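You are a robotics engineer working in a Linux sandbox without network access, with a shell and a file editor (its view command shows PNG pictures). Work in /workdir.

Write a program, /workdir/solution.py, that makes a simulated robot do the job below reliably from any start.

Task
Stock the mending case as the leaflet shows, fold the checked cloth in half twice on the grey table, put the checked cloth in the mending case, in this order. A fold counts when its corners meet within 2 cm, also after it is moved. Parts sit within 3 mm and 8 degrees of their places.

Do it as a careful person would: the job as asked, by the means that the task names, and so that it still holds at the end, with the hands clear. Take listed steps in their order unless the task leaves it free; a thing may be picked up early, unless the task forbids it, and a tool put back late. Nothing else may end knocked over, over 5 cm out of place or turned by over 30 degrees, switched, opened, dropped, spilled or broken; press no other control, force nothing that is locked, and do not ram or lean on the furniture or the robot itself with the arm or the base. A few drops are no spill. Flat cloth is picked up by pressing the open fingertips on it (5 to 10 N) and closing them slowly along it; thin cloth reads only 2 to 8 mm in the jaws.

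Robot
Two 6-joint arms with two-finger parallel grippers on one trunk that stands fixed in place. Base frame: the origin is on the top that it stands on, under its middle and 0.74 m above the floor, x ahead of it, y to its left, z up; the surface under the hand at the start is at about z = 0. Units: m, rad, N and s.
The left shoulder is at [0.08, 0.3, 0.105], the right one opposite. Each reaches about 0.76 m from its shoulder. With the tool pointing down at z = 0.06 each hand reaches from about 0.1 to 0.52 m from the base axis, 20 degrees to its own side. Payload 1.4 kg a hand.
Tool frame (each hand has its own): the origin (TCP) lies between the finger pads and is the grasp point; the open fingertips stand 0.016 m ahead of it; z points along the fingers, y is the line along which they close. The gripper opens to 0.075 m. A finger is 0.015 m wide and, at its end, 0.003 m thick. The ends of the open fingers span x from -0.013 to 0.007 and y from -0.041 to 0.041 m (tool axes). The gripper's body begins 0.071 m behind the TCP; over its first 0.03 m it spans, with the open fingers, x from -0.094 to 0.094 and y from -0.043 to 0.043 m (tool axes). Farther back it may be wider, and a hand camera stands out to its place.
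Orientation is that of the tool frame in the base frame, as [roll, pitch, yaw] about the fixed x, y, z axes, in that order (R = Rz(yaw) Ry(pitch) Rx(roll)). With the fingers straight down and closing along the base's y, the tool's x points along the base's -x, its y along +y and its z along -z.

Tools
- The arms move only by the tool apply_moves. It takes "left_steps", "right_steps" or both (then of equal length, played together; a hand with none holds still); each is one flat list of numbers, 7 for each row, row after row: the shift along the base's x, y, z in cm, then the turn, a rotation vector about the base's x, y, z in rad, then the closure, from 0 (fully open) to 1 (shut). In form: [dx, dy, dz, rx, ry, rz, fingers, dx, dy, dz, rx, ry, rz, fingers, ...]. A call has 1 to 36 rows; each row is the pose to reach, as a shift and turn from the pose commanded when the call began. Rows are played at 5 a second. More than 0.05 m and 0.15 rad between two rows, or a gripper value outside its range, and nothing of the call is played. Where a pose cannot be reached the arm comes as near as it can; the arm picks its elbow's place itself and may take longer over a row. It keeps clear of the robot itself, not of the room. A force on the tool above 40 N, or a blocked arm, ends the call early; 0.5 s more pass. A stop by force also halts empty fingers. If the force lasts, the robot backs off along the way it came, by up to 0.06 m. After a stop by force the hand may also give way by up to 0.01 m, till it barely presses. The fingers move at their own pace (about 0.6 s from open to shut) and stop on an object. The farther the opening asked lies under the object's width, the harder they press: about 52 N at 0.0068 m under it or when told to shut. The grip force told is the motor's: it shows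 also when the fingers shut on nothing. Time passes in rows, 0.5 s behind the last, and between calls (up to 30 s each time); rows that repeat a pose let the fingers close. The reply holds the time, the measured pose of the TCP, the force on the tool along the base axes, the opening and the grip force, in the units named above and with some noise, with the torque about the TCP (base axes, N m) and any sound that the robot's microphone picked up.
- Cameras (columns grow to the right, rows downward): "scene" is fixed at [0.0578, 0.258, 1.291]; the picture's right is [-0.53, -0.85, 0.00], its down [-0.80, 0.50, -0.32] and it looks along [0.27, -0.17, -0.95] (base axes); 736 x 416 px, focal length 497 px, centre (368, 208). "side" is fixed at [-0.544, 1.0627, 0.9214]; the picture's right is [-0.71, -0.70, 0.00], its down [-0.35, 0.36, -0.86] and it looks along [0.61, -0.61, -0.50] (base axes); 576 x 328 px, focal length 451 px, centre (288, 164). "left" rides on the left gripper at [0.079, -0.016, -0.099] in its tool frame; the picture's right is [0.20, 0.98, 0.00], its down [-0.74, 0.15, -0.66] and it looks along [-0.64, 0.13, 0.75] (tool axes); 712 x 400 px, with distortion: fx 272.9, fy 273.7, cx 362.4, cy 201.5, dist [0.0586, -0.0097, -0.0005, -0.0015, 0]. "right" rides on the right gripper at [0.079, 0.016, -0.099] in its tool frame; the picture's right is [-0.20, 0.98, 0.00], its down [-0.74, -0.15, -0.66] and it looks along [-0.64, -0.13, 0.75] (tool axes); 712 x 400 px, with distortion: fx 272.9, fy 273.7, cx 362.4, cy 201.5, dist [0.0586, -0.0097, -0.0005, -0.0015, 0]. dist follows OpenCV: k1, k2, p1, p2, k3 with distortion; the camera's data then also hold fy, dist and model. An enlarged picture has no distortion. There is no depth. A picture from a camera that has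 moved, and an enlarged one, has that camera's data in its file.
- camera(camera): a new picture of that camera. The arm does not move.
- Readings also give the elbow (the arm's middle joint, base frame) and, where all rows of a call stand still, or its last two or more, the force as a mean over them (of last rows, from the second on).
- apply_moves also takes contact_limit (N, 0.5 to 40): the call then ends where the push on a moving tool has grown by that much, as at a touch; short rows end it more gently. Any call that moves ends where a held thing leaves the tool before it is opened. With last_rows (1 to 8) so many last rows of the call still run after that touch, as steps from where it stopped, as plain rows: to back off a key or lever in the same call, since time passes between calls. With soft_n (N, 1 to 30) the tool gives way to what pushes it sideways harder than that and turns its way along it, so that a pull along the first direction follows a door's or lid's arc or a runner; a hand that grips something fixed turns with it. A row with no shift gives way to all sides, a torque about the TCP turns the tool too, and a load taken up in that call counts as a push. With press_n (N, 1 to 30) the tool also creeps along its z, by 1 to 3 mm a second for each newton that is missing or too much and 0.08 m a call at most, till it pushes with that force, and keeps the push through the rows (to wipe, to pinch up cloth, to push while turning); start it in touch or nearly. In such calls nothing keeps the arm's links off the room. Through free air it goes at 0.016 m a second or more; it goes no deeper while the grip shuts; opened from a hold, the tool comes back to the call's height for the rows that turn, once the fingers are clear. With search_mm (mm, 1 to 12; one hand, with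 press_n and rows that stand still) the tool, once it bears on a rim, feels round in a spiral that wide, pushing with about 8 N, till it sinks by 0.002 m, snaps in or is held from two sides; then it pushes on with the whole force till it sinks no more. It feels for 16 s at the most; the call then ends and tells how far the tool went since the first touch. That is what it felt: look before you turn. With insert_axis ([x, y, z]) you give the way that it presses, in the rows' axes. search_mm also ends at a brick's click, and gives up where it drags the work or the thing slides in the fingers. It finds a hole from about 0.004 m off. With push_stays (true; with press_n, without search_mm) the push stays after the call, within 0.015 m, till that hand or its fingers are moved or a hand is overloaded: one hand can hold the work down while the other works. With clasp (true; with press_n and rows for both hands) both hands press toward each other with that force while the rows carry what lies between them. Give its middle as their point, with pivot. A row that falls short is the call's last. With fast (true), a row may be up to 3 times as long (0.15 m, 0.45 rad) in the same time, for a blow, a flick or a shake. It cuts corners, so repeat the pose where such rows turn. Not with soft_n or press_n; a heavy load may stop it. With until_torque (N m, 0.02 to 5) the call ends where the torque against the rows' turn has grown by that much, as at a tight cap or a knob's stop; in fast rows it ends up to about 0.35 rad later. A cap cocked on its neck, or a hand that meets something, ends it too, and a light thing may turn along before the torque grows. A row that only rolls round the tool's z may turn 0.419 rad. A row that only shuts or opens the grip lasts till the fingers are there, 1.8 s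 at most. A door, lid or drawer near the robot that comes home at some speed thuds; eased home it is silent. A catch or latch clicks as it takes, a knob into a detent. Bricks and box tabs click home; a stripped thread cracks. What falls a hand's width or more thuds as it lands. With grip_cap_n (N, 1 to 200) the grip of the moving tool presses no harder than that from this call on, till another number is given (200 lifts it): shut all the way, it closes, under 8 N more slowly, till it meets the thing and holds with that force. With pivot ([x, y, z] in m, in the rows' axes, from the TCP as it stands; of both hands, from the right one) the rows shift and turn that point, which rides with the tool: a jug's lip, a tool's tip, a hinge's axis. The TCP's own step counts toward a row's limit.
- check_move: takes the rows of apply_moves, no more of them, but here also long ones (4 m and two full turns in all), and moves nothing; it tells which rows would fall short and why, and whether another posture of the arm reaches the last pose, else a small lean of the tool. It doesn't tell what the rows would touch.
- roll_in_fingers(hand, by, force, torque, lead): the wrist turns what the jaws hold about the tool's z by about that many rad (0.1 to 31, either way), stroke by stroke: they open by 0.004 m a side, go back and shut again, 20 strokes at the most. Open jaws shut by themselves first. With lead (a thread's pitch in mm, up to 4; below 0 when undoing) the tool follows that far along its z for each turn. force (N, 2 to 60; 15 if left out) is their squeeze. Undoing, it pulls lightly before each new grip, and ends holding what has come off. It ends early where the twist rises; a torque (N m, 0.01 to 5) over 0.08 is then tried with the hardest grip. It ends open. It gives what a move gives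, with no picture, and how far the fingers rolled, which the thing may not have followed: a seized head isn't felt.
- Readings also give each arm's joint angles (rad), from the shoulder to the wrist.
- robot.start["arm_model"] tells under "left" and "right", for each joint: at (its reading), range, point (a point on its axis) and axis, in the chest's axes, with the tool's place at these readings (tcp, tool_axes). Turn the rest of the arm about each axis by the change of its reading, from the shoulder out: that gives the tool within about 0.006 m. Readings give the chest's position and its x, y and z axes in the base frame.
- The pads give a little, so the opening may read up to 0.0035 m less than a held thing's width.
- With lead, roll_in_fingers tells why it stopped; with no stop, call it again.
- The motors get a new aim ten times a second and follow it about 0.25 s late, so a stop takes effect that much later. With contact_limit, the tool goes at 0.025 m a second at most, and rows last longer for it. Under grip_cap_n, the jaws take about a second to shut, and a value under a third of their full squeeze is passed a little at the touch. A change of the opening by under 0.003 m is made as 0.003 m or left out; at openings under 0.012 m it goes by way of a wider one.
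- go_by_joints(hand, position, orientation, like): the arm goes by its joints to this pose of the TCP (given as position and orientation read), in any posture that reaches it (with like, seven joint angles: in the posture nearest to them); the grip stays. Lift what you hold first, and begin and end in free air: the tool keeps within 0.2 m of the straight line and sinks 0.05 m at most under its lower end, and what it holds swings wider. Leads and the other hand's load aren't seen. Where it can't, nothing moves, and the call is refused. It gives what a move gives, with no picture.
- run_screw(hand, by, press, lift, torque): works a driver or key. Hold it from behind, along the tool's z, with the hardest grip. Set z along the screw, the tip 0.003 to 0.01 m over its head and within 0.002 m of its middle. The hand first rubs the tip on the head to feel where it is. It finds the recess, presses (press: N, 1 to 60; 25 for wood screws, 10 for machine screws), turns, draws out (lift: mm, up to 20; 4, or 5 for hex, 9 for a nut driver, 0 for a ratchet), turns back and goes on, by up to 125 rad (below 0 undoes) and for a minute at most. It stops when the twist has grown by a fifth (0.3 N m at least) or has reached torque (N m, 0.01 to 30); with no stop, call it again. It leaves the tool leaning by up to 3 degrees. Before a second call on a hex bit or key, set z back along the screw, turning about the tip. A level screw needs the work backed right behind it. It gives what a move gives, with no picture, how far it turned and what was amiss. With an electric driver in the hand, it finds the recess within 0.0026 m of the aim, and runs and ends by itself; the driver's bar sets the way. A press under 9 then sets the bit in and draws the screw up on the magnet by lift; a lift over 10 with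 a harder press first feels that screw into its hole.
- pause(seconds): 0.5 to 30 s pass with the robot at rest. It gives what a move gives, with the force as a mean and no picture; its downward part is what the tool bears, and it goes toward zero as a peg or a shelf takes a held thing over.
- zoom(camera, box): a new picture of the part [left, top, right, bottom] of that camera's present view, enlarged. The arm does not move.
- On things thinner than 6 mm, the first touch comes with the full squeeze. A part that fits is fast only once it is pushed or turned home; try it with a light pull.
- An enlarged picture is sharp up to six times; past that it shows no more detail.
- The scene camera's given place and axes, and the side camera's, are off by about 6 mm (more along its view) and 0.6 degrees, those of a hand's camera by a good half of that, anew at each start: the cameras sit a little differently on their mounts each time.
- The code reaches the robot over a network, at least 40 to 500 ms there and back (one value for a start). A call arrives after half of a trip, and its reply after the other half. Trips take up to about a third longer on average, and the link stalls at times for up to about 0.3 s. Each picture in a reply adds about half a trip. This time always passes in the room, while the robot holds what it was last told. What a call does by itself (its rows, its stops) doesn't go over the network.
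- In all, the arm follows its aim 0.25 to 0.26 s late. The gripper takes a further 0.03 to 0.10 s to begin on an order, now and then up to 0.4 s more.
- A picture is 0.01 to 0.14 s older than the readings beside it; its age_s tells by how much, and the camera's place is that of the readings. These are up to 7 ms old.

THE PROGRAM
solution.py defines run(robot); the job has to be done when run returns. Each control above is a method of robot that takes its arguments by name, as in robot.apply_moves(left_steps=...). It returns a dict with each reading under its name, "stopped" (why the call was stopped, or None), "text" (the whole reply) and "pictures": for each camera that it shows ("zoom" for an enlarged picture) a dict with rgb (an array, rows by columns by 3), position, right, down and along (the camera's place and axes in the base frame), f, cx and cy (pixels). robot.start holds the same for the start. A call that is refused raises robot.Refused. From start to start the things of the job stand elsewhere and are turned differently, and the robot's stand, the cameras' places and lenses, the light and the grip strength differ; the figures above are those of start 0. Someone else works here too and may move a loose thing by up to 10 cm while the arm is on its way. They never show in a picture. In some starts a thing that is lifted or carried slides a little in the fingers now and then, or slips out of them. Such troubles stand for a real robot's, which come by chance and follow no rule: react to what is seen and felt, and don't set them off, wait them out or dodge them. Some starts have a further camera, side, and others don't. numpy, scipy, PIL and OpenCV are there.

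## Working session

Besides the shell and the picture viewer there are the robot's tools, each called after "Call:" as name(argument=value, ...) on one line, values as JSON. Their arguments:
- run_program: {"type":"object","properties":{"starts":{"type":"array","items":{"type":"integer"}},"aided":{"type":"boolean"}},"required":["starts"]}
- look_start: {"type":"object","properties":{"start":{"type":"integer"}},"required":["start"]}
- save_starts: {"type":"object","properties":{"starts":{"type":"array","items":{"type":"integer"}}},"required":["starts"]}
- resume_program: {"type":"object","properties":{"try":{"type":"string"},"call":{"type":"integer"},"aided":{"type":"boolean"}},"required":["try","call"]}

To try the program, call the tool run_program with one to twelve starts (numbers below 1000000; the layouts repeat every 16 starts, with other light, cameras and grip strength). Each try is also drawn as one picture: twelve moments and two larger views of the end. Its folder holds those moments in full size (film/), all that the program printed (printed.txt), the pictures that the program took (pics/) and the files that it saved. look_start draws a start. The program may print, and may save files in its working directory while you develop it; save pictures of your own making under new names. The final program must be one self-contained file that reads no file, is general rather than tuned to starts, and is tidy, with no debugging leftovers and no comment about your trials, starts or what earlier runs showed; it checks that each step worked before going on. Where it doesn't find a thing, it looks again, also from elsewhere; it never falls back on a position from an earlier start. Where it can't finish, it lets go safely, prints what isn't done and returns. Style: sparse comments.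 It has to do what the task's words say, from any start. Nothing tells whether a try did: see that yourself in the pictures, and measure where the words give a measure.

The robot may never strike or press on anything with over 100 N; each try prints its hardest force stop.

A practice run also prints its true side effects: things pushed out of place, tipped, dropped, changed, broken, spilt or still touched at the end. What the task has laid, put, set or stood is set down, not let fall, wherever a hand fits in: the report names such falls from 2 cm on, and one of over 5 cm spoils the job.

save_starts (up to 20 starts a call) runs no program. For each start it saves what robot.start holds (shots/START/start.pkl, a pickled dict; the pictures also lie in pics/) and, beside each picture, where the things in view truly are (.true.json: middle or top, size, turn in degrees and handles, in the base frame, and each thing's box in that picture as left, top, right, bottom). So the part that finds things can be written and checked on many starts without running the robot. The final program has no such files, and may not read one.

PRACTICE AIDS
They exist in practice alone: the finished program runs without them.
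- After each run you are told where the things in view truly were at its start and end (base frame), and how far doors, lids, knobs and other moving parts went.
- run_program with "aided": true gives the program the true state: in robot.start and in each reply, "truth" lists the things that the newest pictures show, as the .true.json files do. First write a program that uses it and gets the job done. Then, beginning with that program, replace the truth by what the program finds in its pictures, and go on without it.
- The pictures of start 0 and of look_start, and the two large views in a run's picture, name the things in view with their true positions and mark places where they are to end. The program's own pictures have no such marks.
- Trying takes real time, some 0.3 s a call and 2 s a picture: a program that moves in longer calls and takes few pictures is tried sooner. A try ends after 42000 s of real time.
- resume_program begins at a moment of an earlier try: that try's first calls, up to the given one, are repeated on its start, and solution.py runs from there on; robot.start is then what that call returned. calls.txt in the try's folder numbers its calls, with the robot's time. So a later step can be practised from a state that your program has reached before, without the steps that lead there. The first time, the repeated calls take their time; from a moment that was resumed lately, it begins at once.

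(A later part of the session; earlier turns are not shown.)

View /workdir/v/a.png

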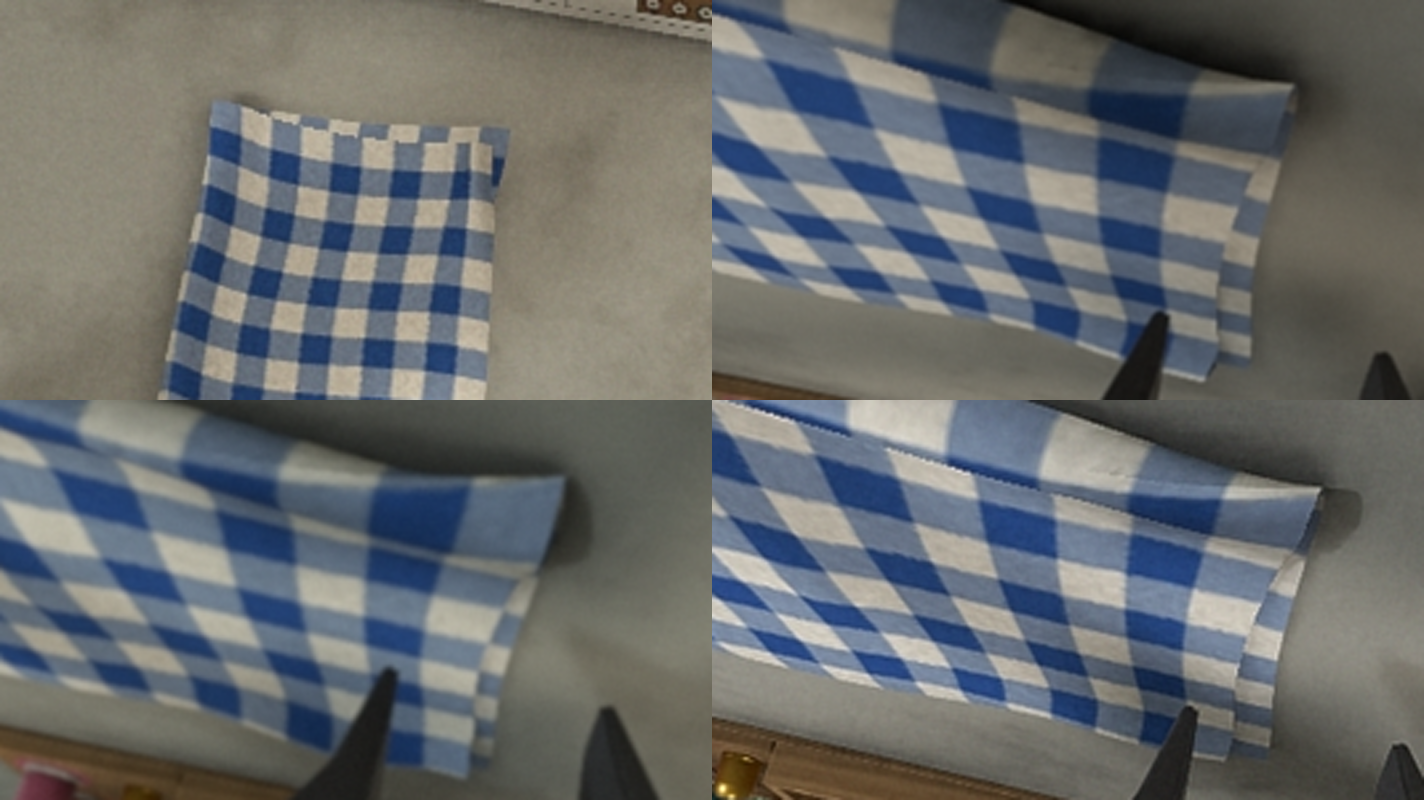

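```bash
cd /workdir && cat > f15.py <<'EOF'
"""f15.py REGEX: pinch geometry vs held lengths"""
import sys,re,glob,numpy as np
from f14 import stages
rows=[]
for f in sorted(glob.glob('runs/*/log.txt')):
    if not re.match(sys.argv[1],f[5:]): continue
    s=stages(f)
    if not s or len(s[1])<2: continue
    P,h=s
    L=[l.split() for l in open(f) if l.split()[2:3]==['now']]
    Q=[(l[3],np.array([[float(x) for x in w.split(',')] for w in l[4:] if ',' in w])) for l in L]
    i=[k for k,q in enumerate(Q) if q[0]=='pressed']; n=len(i); p=Q[i[-1]][1]; sh=[q for q in Q if q[0]=='shut'][-1][1]
    M=np.linalg.norm(P[-1,:4,None]-P[-1,:4],axis=-1).max(); g=lambda v:','.join('%d'%round(x) for x in v)
    gap=re.findall(r'GAP (\S+) (\S+)\n',open(f).read())[-1]
    R=P-P[:,1:3].mean(1)[:,None]
    rows.append((p[3,0]-sh[5,0],f"{f[5:8]}/{f.split('start')[1][:-8]:3} n{n} c3-c0 {g(p[3]-p[0]):10} from shut tip c0 {g((p[0]-sh[5])[:2]):7} c3 {g((p[3]-sh[5])[:2]):7} shut {g(sh[0]-sh[5]):10} {g(sh[3]-sh[5]):10} gap {gap[0][:3]},{gap[1][:3]} s {16-h['0'][2]:.0f},{16-h['3'][2]:.0f} tip {R[1,5,0]:.0f} > {g(R[5,0])} {g(R[5,3])} M{M:.0f}"))
for r in sorted(rows): print(r[1])
EOF
python3 f15.py '15[59]|16[0-3]|15[678]'
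```

```text
158/2   n2 c3-c0 -13,-2,1   from shut tip c0 15,-37  c3 2,-39   shut 9,-31,-6   14,-29,0   gap 2.8,2.5 s 8,25 tip 24 > 10,5,10 -10,2,12 M20
158/45  n2 c3-c0 -15,1,2    from shut tip c0 21,-32  c3 6,-31   shut 3,-9,11    7,-24,13   gap 2.9,2.7 s 12,26 tip 26 > 6,0,12 0,0,11 M17
158/9   n2 c3-c0 -14,-2,1   from shut tip c0 21,-30  c3 7,-32   shut 1,-10,11   7,-29,18   gap 2.7,2.0 s 14,31 tip 15 > 0,-1,9 -6,-3,8 M13
156/0   n2 c3-c0 -13,-4,3   from shut tip c0 21,-31  c3 8,-35   shut 4,-11,8    14,-28,-1  gap 2.9,2.6 s 12,22 tip 20 > 4,0,10 1,-4,12 M13
158/6   n2 c3-c0 -15,-4,0   from shut tip c0 23,-34  c3 8,-38   shut 5,-21,10   9,-32,14   gap 2.5,2.2 s 18,27 tip 32 > 22,5,9 18,-4,12 M31
156/13  n2 c3-c0 -11,0,2    from shut tip c0 20,-35  c3 9,-35   shut 10,-26,-5  16,-31,5   gap 2.8,2.4 s 9,22 tip 25 > 16,6,14 8,4,15 M25
158/13  n2 c3-c0 -12,1,2    from shut tip c0 21,-34  c3 9,-33   shut 10,-23,1   12,-31,12  gap 2.6,2.6 s 13,23 tip 33 > 25,3,14 16,1,12 M31
158/29  n2 c3-c0 -14,-2,1   from shut tip c0 23,-33  c3 9,-35   shut 5,-21,14   11,-34,12  gap 2.1,2.1 s 20,28 tip 14 > 2,-3,10 0,-6,8 M12
158/61  n2 c3-c0 -13,1,2    from shut tip c0 22,-30  c3 9,-29   shut 3,-13,10   6,-25,21   gap 3.0,3.0 s 14,28 tip 20 > 10,1,12 1,-2,12 M18
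155/2   n2 c3-c0 -13,1,2    from shut tip c0 23,-37  c3 10,-36  shut 9,-21,8    6,-34,15   gap 2.2,2.5 s 16,28 tip 24 > 8,3,11 1,1,9 M15
158/77  n2 c3-c0 -14,-1,2   from shut tip c0 24,-28  c3 10,-29  shut 3,-13,11   11,-26,16  gap 2.9,2.2 s 15,29 tip 20 > 6,-5,10 -3,-3,10 M15
155/141 n2 c3-c0 -13,-3,0   from shut tip c0 24,-34  c3 11,-37  shut 3,-12,10   8,-30,17   gap 2.9,2.7 s 14,29 tip 20 > 2,2,12 -1,1,10 M12
155/0   n2 c3-c0 -11,0,2    from shut tip c0 23,-29  c3 12,-29  shut 4,-19,11   8,-30,13   gap 2.9,2.4 s 17,26 tip 24 > 8,0,10 2,-2,8 M13
155/9   n2 c3-c0 -12,-2,2   from shut tip c0 24,-30  c3 12,-32  shut 2,-10,10   5,-26,21   gap 2.7,2.7 s 13,29 tip 20 > 0,0,12 -6,-1,10 M14
156/2   n2 c3-c0 -14,-2,1   from shut tip c0 26,-34  c3 12,-36  shut 5,-22,10   8,-33,11   gap 2.8,2.2 s 19,27 tip 21 > 8,-2,12 4,-2,10 M17
156/6   n2 c3-c0 -13,0,2    from shut tip c0 25,-33  c3 12,-33  shut 3,-11,11   10,-29,16  gap 2.5,2.0 s 12,29 tip 26 > -2,2,8 2,-2,9 M11
156/9   n2 c3-c0 -16,-3,0   from shut tip c0 28,-32  c3 12,-35  shut 4,-17,11   11,-31,11  gap 2.4,2.0 s 16,26 tip 24 > 4,-3,12 1,-5,11 M16
156/77  n2 c3-c0 -15,-1,2   from shut tip c0 28,-28  c3 13,-29  shut 6,-15,12   11,-27,14  gap 2.2,2.9 s 18,27 tip 18 > 8,-8,11 1,-4,9 M19
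157/13  n2 c3-c0 -10,-2,2   from shut tip c0 23,-31  c3 13,-33  shut 9,-23,10   11,-32,12  gap 2.8,2.0 s 18,29 tip 20 > -1,9,9 -7,0,12 M15
157/2   n2 c3-c0 -14,-4,1   from shut tip c0 27,-36  c3 13,-40  shut 9,-20,10   8,-33,15   gap 2.8,2.5 s 14,26 tip 16 > 4,2,10 -2,-3,8 M12
158/157 n2 c3-c0 -14,-1,2   from shut tip c0 27,-32  c3 13,-33  shut 4,-9,11    9,-25,22   gap 2.9,2.7 s 13,29 tip 20 > 4,6,10 2,1,10 M13
155/173 n2 c3-c0 -13,-2,1   from shut tip c0 27,-31  c3 14,-33  shut 4,-10,10   9,-25,21   gap 2.5,2.5 s 13,29 tip 20 > 2,4,12 -4,1,12 M14
155/29  n2 c3-c0 -13,-2,1   from shut tip c0 27,-34  c3 14,-36  shut 3,-13,9    10,-32,14  gap 2.9,2.6 s 13,29 tip 21 > -8,10,10 -8,3,14 M18
155/61  n2 c3-c0 -12,0,2    from shut tip c0 26,-31  c3 14,-31  shut 3,-10,11   7,-27,19   gap 3.0,2.7 s 13,29 tip 20 > -4,8,12 -5,4,10 M15
156/189 n2 c3-c0 -11,-5,0   from shut tip c0 25,-30  c3 14,-35  shut 4,-13,10   10,-30,15  gap 3.0,2.7 s 13,27 tip 19 > 6,6,14 1,4,12 M19
157/125 n2 c3-c0 -14,-2,1   from shut tip c0 28,-32  c3 14,-34  shut 3,-11,10   5,-22,10   gap 3.0,2.6 s 12,16 tip 19 > -7,6,12 -15,-1,8 M22
160/2   n2 c3-c0 -14,-2,1   from shut tip c0 28,-35  c3 14,-37  shut 4,-16,9    10,-30,15  gap 2.8,2.5 s 14,27 tip 22 > 8,-2,11 6,-4,10 M17
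155/13  n2 c3-c0 -11,2,2    from shut tip c0 26,-32  c3 15,-30  shut 4,-9,10    6,-25,20   gap 2.4,2.8 s 12,27 tip 23 > 4,3,12 -2,2,10 M14
155/45  n2 c3-c0 -13,0,1    from shut tip c0 28,-32  c3 15,-32  shut 5,-15,10   12,-23,8   gap 2.9,2.6 s 10,23 tip 15 > 6,0,10 0,1,10 M13
155/6   n2 c3-c0 -12,-2,1   from shut tip c0 27,-32  c3 15,-34  shut 7,-22,13   6,-32,14   gap 2.7,3.0 s 21,27 tip 25 > 15,-2,10 7,-2,8 M21
156/29  n2 c3-c0 -13,-3,1   from shut tip c0 28,-35  c3 15,-38  shut 6,-23,14   8,-34,14   gap 2.7,2.5 s 20,25 tip 20 > 3,-3,11 0,-3,9 M13
160/125 n2 c3-c0 -15,-4,0   from shut tip c0 30,-32  c3 15,-36  shut 7,-15,11   13,-30,14  gap 3.0,2.6 s 12,23 tip 18 > 7,3,10 6,-3,12 M15
161/189 n2 c3-c0 -12,-4,0   from shut tip c0 27,-32  c3 15,-36  shut 8,-24,12   11,-35,12  gap 3.0,2.2 s 21,30 tip 21 > 4,6,13 -3,4,11 M17
163/312 n2 c3-c0 -15,0,2    from shut tip c0 30,-36  c3 15,-36  shut 11,-21,16  12,-33,13  gap 2.6,2.6 s 19,26 tip 17 > 6,-10,11 0,-6,5 M20
156/157 n2 c3-c0 -13,0,2    from shut tip c0 29,-29  c3 16,-29  shut 6,-15,10   12,-27,13  gap 2.9,2.9 s 14,25 tip 20 > 12,-2,14 4,-2,12 M21
156/93  n2 c3-c0 -11,-2,1   from shut tip c0 27,-32  c3 16,-34  shut 3,-11,10   9,-28,20   gap 2.5,2.7 s 12,29 tip 18 > 0,6,12 -4,2,12 M15
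157/141 n2 c3-c0 -11,-1,2   from shut tip c0 27,-35  c3 16,-36  shut 16,-29,10  11,-26,-2  gap 2.7,2.5 s 20,2 tip 16 > -10,15,16 -6,19,8 M25
157/45  n2 c3-c0 -13,0,2    from shut tip c0 29,-33  c3 16,-33  shut 3,-13,11   10,-30,16  gap 2.9,2.9 s 14,28 tip 18 > 0,3,10 -2,0,11 M14
160/189 n2 c3-c0 -11,-2,2   from shut tip c0 27,-32  c3 16,-34  shut 9,-28,-3   15,-34,9   gap 2.7,1.9 s 10,25 tip 27 > 18,4,12 8,-2,14 M24
157/61  n2 c3-c0 -13,0,2    from shut tip c0 30,-31  c3 17,-31  shut 5,-17,11   10,-30,15  gap 3.0,2.7 s 15,26 tip 22 > 6,-6,12 -2,-3,6 M16
158/173 n2 c3-c0 -14,0,2    from shut tip c0 31,-31  c3 17,-31  shut 11,-13,7   13,-15,10  gap 2.9,2.5 s 8,8 tip 38 > 28,-2,11 -6,12,11 M37
160/61  n2 c3-c0 -13,0,2    from shut tip c0 30,-29  c3 17,-29  shut 5,-9,10    8,-24,19   gap 3.9,3.0 s 12,26 tip 23 > 4,2,10 -1,6,8 M12
161/6   n2 c3-c0 -14,-3,0   from shut tip c0 31,-34  c3 17,-37  shut 9,-19,13   13,-31,11  gap 2.2,2.0 s 19,28 tip 24 > -2,-2,9 0,-6,8 M11
163/308 n2 c3-c0 -15,2,2    from shut tip c0 32,-34  c3 17,-32  shut 18,-15,8   13,-25,14  gap 3.4,3.4 s 12,24 tip 21 > 6,11,14 0,7,14 M20
160/109 n2 c3-c0 -13,0,2    from shut tip c0 31,-33  c3 18,-33  shut 6,-13,13   11,-29,20  gap 3.0,2.2 s 16,29 tip 20 > -3,6,10 -2,2,10 M13
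161/157 n2 c3-c0 -14,1,2    from shut tip c0 32,-32  c3 18,-31  shut 5,-12,10   8,-27,19   gap 2.9,2.6 s 14,27 tip 28 > 2,7,13 2,-2,10 M16
161/173 n2 c3-c0 -12,-1,2   from shut tip c0 30,-32  c3 18,-33  shut 4,-10,10   11,-29,17  gap 2.9,2.2 s 12,30 tip 18 > -6,2,8 -4,-2,8 M12
161/77  n2 c3-c0 -15,-2,2   from shut tip c0 33,-29  c3 18,-31  shut 8,-14,13   9,-27,21   gap 2.6,2.9 s 18,29 tip 16 > 0,-4,10 -4,-4,8 M12
157/109 n2 c3-c0 -12,4,5    from shut tip c0 31,-34  c3 19,-30  shut 5,-17,14   12,-34,17  gap 2.2,2.7 s 18,30 tip 16 > -8,4,10 -6,-2,10 M15
160/13  n2 c3-c0 -11,3,3    from shut tip c0 30,-34  c3 19,-31  shut 7,-14,10   9,-23,22   gap 4.2,2.0 s 11,28 tip 23 > 4,1,12 -8,2,6 M14
161/93  n2 c3-c0 -11,-3,1   from shut tip c0 30,-33  c3 19,-36  shut 5,-17,12   13,-32,15  gap 2.7,2.7 s 17,28 tip 16 > -2,0,12 -4,-2,10 M13
163/309 n2 c3-c0 -14,0,2    from shut tip c0 33,-31  c3 19,-31  shut 8,-16,13   8,-26,20   gap 5.0,2.7 s 14,27 tip 18 > 10,1,12 0,2,8 M19
159/2   n2 c3-c0 -13,0,2    from shut tip c0 33,-34  c3 20,-34  shut 7,-21,14   9,-29,15   gap 2.8,2.8 s 20,28 tip 20 > 6,4,12 -1,1,12 M15
160/141 n2 c3-c0 -12,-1,1   from shut tip c0 32,-35  c3 20,-36  shut 8,-20,13   14,-33,13  gap 2.9,2.1 s 18,27 tip 16 > 0,0,12 -2,0,10 M13
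160/9   n2 c3-c0 -11,-2,1   from shut tip c0 31,-32  c3 20,-34  shut 4,-14,11   11,-30,16  gap 2.7,2.6 s 15,26 tip 18 > -1,2,11 -1,-2,11 M13
161/45  n2 c3-c0 -13,-2,2   from shut tip c0 33,-34  c3 20,-36  shut 13,-20,13  11,-21,11  gap 2.9,1.9 s 19,17 tip 18 > 8,-2,16 -10,0,8 M23
163/315 n2 c3-c0 -13,1,2    from shut tip c0 33,-31  c3 20,-30  shut 13,-16,13  13,-30,15  gap 2.7,2.7 s 19,26 tip 18 > 2,-4,12 -4,0,8 M14
157/6   n2 c3-c0 -14,7,2    from shut tip c0 35,-34  c3 21,-27  shut 12,-22,10  8,-26,18   gap 4.0,3.2 s 17,28 tip 23 > 8,4,10 -6,0,8 M16
160/173 n2 c3-c0 -13,2,2    from shut tip c0 34,-31  c3 21,-29  shut 14,-14,4   16,-16,7   gap 2.9,2.5 s 13,9 tip 22 > 4,-2,14 -6,0,10 M16
160/0   n2 c3-c0 -12,-1,2   from shut tip c0 34,-32  c3 22,-33  shut 5,-19,12   4,-24,16   gap 3.6,2.9 s 19,25 tip 26 > -2,6,9 0,2,7 M12
160/6   n2 c3-c0 -13,2,3    from shut tip c0 35,-35  c3 22,-33  shut 7,-20,12   6,-29,13   gap 3.7,3.2 s 20,24 tip 25 > 16,10,6 -30,-2,0 M48
163/310 n2 c3-c0 -13,-1,2   from shut tip c0 35,-34  c3 22,-35  shut 7,-21,12   6,-26,18   gap 3.0,3.0 s 20,26 tip 26 > 4,4,8 4,0,8 M11
160/157 n3 c3-c0 -7,4,2     from shut tip c0 30,-31  c3 23,-27  shut 11,-20,9   10,-18,11  gap 2.2,2.6 s 14,17 tip 20 > 9,2,12 -6,-1,13 M20
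159/189 n2 c3-c0 -12,-1,2   from shut tip c0 37,-31  c3 25,-32  shut 7,-15,11   12,-29,17  gap 2.7,1.9 s 15,31 tip 16 > -2,2,12 -6,0,10 M13
159/0   n2 c3-c0 -12,-3,4   from shut tip c0 38,-33  c3 26,-36  shut 11,-21,11  18,-31,0   gap 3.4,3.1 s 17,29 tip 16 > -2,-1,8 4,-17,8 M21
159/13  n2 c3-c0 -11,-2,1   from shut tip c0 37,-33  c3 26,-35  shut 14,-16,10  15,-32,12  gap 2.8,2.6 s 18,23 tip 16 > 4,0,12 2,-1,10 M14
159/173 n2 c3-c0 -10,-4,0   from shut tip c0 38,-31  c3 28,-35  shut 6,-13,11   12,-29,17  gap 2.9,2.9 s 14,28 tip 19 > 4,0,13 0,-2,11 M14
```

```bash
cd /workdir && cat > f16.py <<'EOF'
"""f16.py REGEX: towing during the landing"""
import sys,re,glob,numpy as np
from f14 import stages
rows=[]
for f in sorted(glob.glob('runs/*/log.txt')):
    if not re.match(sys.argv[1],f[5:]): continue
    s=stages(f)
    if not s: continue
    P,h=s; B=P[:,1:3].mean(1); R=P-B[:,None]; g=lambda v:','.join('%d'%round(x) for x in v)
    M=np.linalg.norm(P[-1,:4,None]-P[-1,:4],axis=-1).max()
    roll=re.findall(r'NOTE roll (\S+) (\S+)',open(f).read())
    rows.append(((B[1]-B[0])[0],f"{f[5:8]}/{f.split('start')[1][:-8]:3} low {R[0,5,0]:.0f} tow {g((B[1]-B[0])[:2])} {' '.join(a[:3]+'/'+b[:4] for a,b in roll)} tip {R[1,5,0]:.0f} > {g(R[5,0])} {g(R[5,3])} M{M:.0f}"))
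rows.sort()
for r in rows[:22]+rows[-6:]: print(r[1])
print(len(rows),np.percentile([r[0] for r in rows],[10,25,50,75,90]))
EOF
python3 f16.py '15[3-9]|16[0-3]'
```

```text
153/61  low 102 tow -36,4 -62/23.8 -57/16.2 tip 32 > 8,-7,11 -26,3,2 M36
158/6   low 114 tow -30,-4 -65/Fals -52/19.8 tip 32 > 22,5,9 18,-4,12 M31
158/13  low 119 tow -23,0 -55/17.8 -45/19.2 tip 33 > 25,3,14 16,1,12 M31
158/173 low 108 tow -22,4 -53/17.7 -45/7.9 tip 38 > 28,-2,11 -6,12,11 M37
156/13  low 116 tow -22,2 -59/20.5 -45/20.7 tip 25 > 16,6,14 8,4,15 M25
161/157 low 108 tow -17,-2 -56/25.5 -41/16.5 tip 28 > 2,7,13 2,-2,10 M16
156/9   low 102 tow -16,0 -60/21.8 -45/14.7 tip 24 > 4,-3,12 1,-5,11 M16
157/157 low 106 tow -13,0 -51/12.6 -42/9.8 tip 26 > 132,131,14 0,-1,20 M189
158/45  low 114 tow -13,-2 -53/23.4 -39/15.3 tip 26 > 6,0,12 0,0,11 M17
160/173 low 112 tow -13,0 -54/20.7 -40/10.6 tip 22 > 4,-2,14 -6,0,10 M16
155/157 low 110 tow -12,4 -59/16.2 -44/4.1 tip 34 > 109,132,7 -17,26,14 M174
155/173 low 113 tow -12,0 -63/23.4 -39/11.4 tip 20 > 2,4,12 -4,1,12 M14
157/189 low 114 tow -12,2 -53/10.8 -47/3.2 tip 36 > 128,131,16 -12,8,8 M187
158/157 low 114 tow -11,-5 -51/20.1 -41/10.8 tip 20 > 4,6,10 2,1,10 M13
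153/109 low 108 tow -10,2 -54/10.6 -50/10.9 tip 27 > -12,6,12 -4,0,13 M24
163/308 low 112 tow -10,2 -52/25.1 -40/16.9 tip 21 > 6,11,14 0,7,14 M20
153/0   low 95 tow -10,4 -54/12.5 -42/5.8 tip 36 > 2,-6,7 -3,-2,5 M12
154/0   low 108 tow -8,-2 -56/22.2 -40/14.5 tip 22 > 10,-2,12 4,-6,10 M18
155/13  low 110 tow -8,-1 -56/21.1 -38/12.1 tip 23 > 4,3,12 -2,2,10 M14
157/125 low 112 tow -8,1 -49/21.9 -37/10.9 tip 19 > -7,6,12 -15,-1,8 M22
158/77  low 109 tow -7,0 -55/19.7 -38/11.4 tip 20 > 6,-5,10 -3,-3,10 M15
155/29  low 110 tow -6,0 -58/18.0 -39/8.9 tip 21 > -8,10,10 -8,3,14 M18
158/29  low 112 tow 1,-1 -52/20.9 -34/10.8 tip 14 > 2,-3,10 0,-6,8 M12
160/61  low 109 tow 1,-8 -48/16.7 -32/5.8 tip 23 > 4,2,10 -1,6,8 M12
156/2   low 116 tow 2,-2 -51/18.9 -35/6.8 tip 21 > 8,-2,12 4,-2,10 M17
155/45  low 110 tow 4,-2 -52/20.9 -36/15.6 tip 15 > 6,0,10 0,1,10 M13
154/13  low 104 tow 4,-13 -52/16.5 -32/7.4 tip 21 > 14,8,12 -10,4,8 M24
154/2   low 102 tow 4,-1 -55/16.6 -38/9.6 tip 20 > 0,16,8 0,6,12 M18
99 [-12.6  -6.   -2.    0.    0.5]
```

```bash
cd /workdir && cat t80.py; cat > t95.py <<'EOF'
"""t95.py runs...: right camera views from 'low' to 'down' of fold 2"""
from devlib import *
import re
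rows=[]
for run in sys.argv[1:]:
    t=open(f'runs/{run}/log.txt').read()
    a=int(re.findall(r'(\d+) \S+\s+now low',t)[0]); b=int(re.findall(r'(\d+) \S+\s+now wide',t)[-1])
    V=[m for m in runviews(run) if a<=m['call']<=b and m['name']=='right']
    ims=[]
    for m in V[:5]:
        im=cv2.resize(cv2.imread(m['file']),(712,400))[20:270,90:620]; im=cv2.resize(im,(400,189)); cv2.putText(im,run+' %d'%m['call'],(3,12),0,.4,(0,255,255),1); ims.append(im)
    rows.append(np.hstack(ims+[0*ims[0]]*(5-len(ims))))
im=np.vstack(rows); cv2.imwrite('v/a.png',im[:,:np.flatnonzero(im.any((0,2))).max()])
EOF
python3 t95.py 158_start6 158_start13 156_start13 161_start157 161_start173 161_start77 160_start9
```

```text
import sys
from devlib import *
run=sys.argv[1]; want=[int(x) for x in sys.argv[2:]]
V=runviews(run)
ims=[]
for n in want:
    v=min(V,key=lambda v:abs(v['n']-n)); vv=load(v)
    im=bgr(vv); im=cv2.resize(im,(560,315)); cv2.putText(im,f"{v['n']} {v['camera']} {v['who'][-1]}",(5,18),0,.55,(0,255,255),1); ims.append(im)
while len(ims)%3: ims.append(0*ims[0])
cv2.imwrite('v/a.png',np.vstack([np.hstack(ims[i:i+3]) for i in range(0,len(ims),3)]))Traceback (most recent call last):
  File "/workdir/t95.py", line 8, in <module>
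    V=[m for m in runviews(run) if a<=m['call']<=b and m['name']=='right']
                                      ~^^^^^^^^
KeyError: 'call'
```

View /workdir/v/a.png

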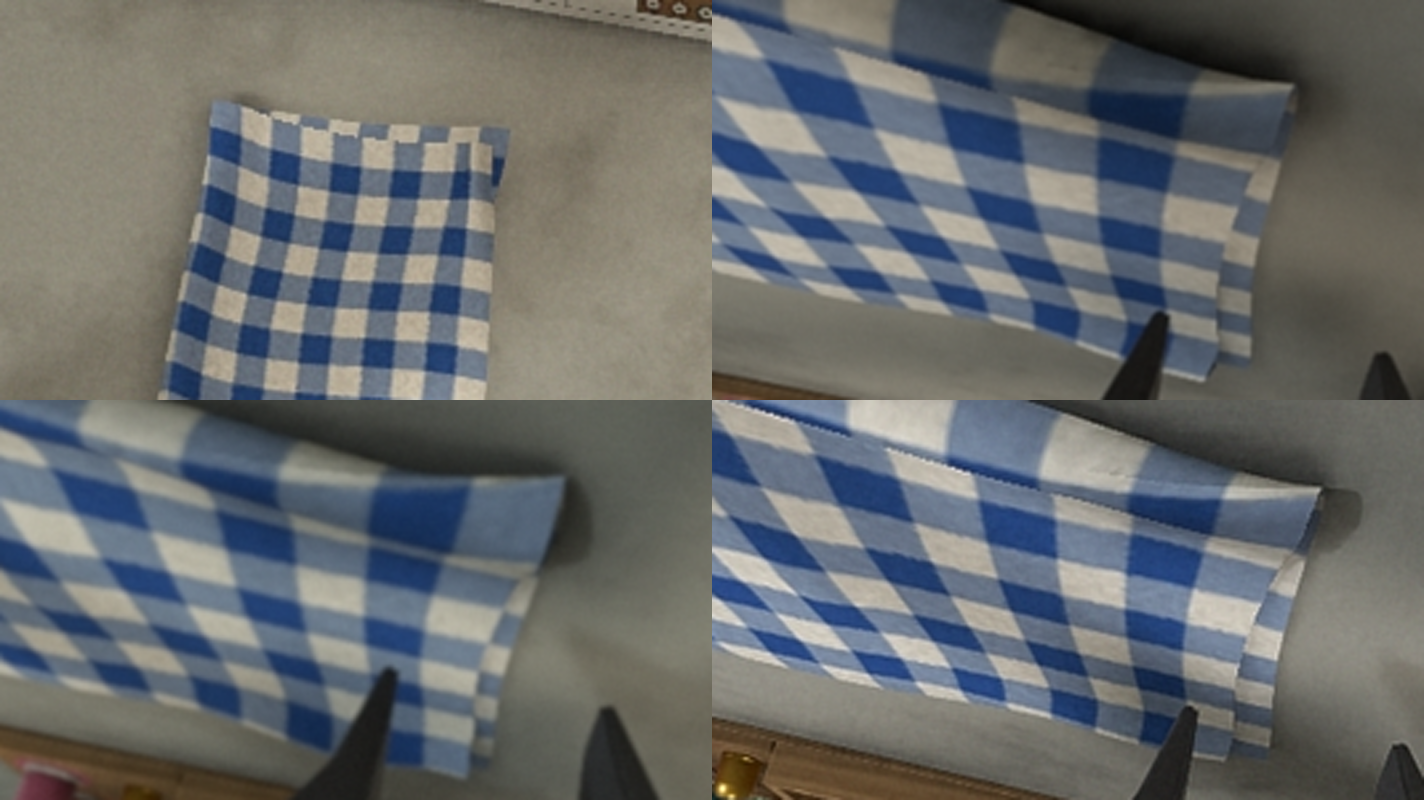

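```bash
cd /workdir && sed -i "s/m\['call'\]/m['n']/g; s/m\['name'\]/m['camera']/" t95.py && python3 t95.py 158_start6 158_start13 156_start13 161_start157 161_start173 161_start77 160_start9 && echo ok
```

```text
ok
```

View /workdir/v/a.png

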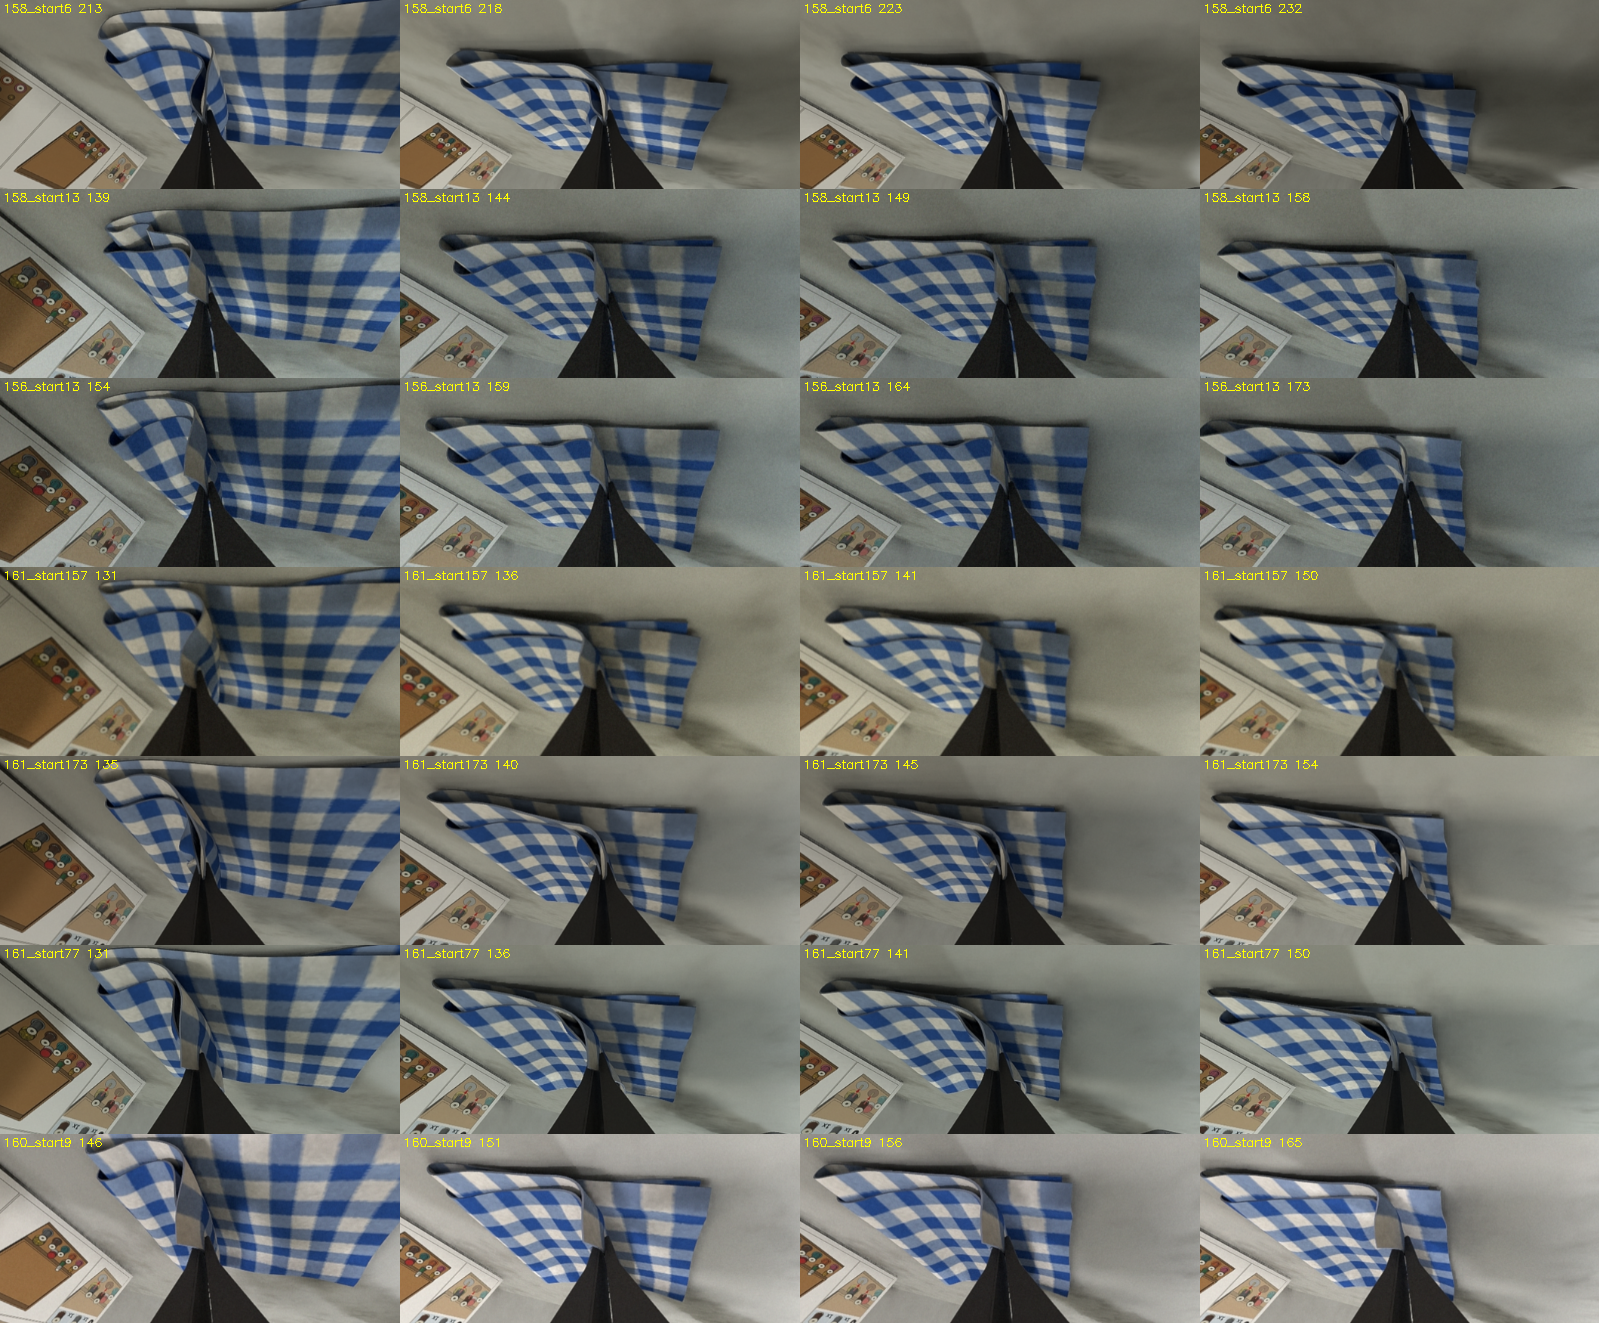

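```bash
cd /workdir && cp -r src old/src_v13 && cat > e.py <<'EOF'
from ed import *
f='7_cloth.py'
between(f,"    def roll_to_middle(self):","    def make(self, beside):\n        self.take_up()\n        self.go((.05, .08))",'''    def pull_to_end(self):
        """Pull level, so that the new fold rolls on. An upper half that tows the lower one is lifted off it."""
        right, onward = self.rig.right, -.055
        for look in range(6):
            self.settle(onward, .021, self.TILT)
            before = self.corners[right]
            with suppress(Trouble):
                self.track_lying_end()
            towed = (self.corners[right] - before) @ self.onward
            onward -= towed
            dev('NOTE roll', onward * 1000, towed * 1000); dev_now(self.rig, 'pull')  #D
            if onward > self.LANDING - .004:
                break
            onward = min(onward + .02, self.LANDING)
            if towed > self.TOWED and look < self.HOPS:
                self.go((-.052, .085, self.TILT), (-.04, .06, self.TILT), (min(onward, -.03), .035, self.TILT))

''')
sub(f,"TILT, HALF, LANDING = .35, .161, -.027","TILT, LANDING = .35, -.02\n    TOWED, HOPS = .005, 9")
sub(f,"""        self.go((self.LANDING - .042, .03, self.TILT))
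        onward = self.roll_to_middle()
        self.settle(onward, .01, self.TILT)
""","""        self.go((-.069, .03, self.TILT))
        self.pull_to_end()
        self.settle(self.LANDING, .01, self.TILT)
""")
sub(f,"self.stroke_open(onward)","self.stroke_open(self.LANDING)")
sub('5_robot.py',"self.robot, self.reading, self.room = robot, robot.start, Room()","self.robot, self.reading, self.room, self.arms = robot, robot.start, Room(), ()")
EOF
python3 e.py; cat ed.py; grep -n "def make" -A3 src/7_cloth.py | tail -5; cat x/mix.py; cat x/c19.py; sed -i "s/if l.split()\[2:3\]==\['now'\]\]/if l.split()[2:3]==['now'] and l.split()[3]!='pull']/" f14.py
```

```text
def sub(f,a,b,n=1):
    p='/workdir/src/'+f; s=open(p).read(); assert s.count(a)>=1,(f,a[:60]); assert n==0 or s.count(a)==n,(f,a[:60],s.count(a)); open(p,'w').write(s.replace(a,b))
def between(f,a,b,new):
    """replace from a up to (not including) b; b=None: to the end"""
    p='/workdir/src/'+f; s=open(p).read(); assert s.count(a)==1,(f,a,s.count(a)); i=s.index(a); j=len(s) if b is None else s.index(b,i+1); open(p,'w').write(s[:i]+new+s[j:])
--
340:    def make(self, beside):
341-        self.take_up()
342-        self.go((.05, .08))
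343-        self.square_up(beside + [.28, .16, 0])

def run(robot):
  try:
    n,rig=ready(robot); T.update(VAR.get(n,{})); dev('VAR',VAR.get(n)); r=np.random.default_rng(n+1)
    if 'drops' in T or 'case' in T:
        st=Stocker(rig)
        T['drop']={name:r.uniform(.2,1.1) for name in T.get('drops',())}; T['tilt']=n%4!=0
        if 'case' in T:
            old=st.insert; todo=dict(T['case'])
            def insert():
                m=todo.pop(st.arm.held.name,None)
                if m is not None:
                    room=rig.room; motion=room.case@planar(np.array(m))@inverse(room.case)
                    for p in room.parts:
                        if room.grounded(p.foot)[2]>0: p.foot=apply(motion,p.foot)
                    dev('FAKE',place(room.case)); room.case=motion@room.case
                old()
            st.insert=insert
            globals()['save_state']=lambda *a:None
        dev('END',st.stock_all(),place(rig.room.case))
        follow_case(rig)
        return
    T.update(now=1,room=1); virtual_parts(rig); f=Folder(rig)
    [setattr(SecondFold,k,v) for k,v in T.items() if k.isupper()]; [setattr(FirstFold,k[2:],v) for k,v in T.items() if k[:2]=='f_']
    f.persist(f.fold_twice); f.persist(f.stow)
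  except Exception as e: dev('CRASH',repr(e),[(x.name,x.lineno) for x in traceback.extract_tb(e.__traceback__)])

def run(robot):
  try:
    n,rig=ready(robot); T.update(now=1,room=1); T.update(VAR.get(n,{})); dev('VAR',VAR.get(n)); virtual_parts(rig); f=Folder(rig)
    [setattr(SecondFold,k,v) for k,v in T.items() if k.isupper()]; [setattr(FirstFold,k[2:],v) for k,v in T.items() if k[:2]=='f_']
    f.persist(f.fold_twice)
    if T.get('crimp'): f.persist(f.flatten_corners)
    if T.get('stow'): f.persist(f.stow)
  except Exception as e: dev('CRASH',repr(e),[(x.name,x.lineno) for x in traceback.extract_tb(e.__traceback__)])
```

```bash
cd /workdir && cat > x/var.py <<'EOF'
VAR={n:dict(TOWED=-1,HOPS=1) for n in (0,6,13,45,77,109)}
EOF
python3 bx.py x/var.py x/c19.py && timeout 500 python3 -u mock.py 0 2 2>&1 | grep -v TIGHT | tail
```

```text
2606 lines
== 0
16 27s  slide [0.3    0.1698 0.    ] -0.2 left right [0.33 0.34 0.29 0.29] [0.33 0.1  0.25 0.06] expect sheet [307. 174.] 0.02 [340. 340.] 0.93
68 152s  slide [0.285  0.1348 0.    ] -1.5708 left right [0.32 0.3  0.4  0.13] [0.32 0.06 0.16 0.13] expect sheet [288. 135.] -1.50 [166. 333.] 1.00
== 2
16 26s  slide [0.3    0.0378 0.    ] -0.2 left right [0.29 0.11 0.29 0.16] [ 0.29 -0.13  0.25 -0.07] expect sheet [302.  31.] 0.03 [340. 340.] 0.93
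67 149s  slide [0.285  0.0028 0.    ] -1.5708 left right [0.32 0.17 0.4  0.  ] [ 0.32 -0.07  0.16  0.  ] expect sheet [288.   3.] -1.50 [166. 333.] 1.00
```

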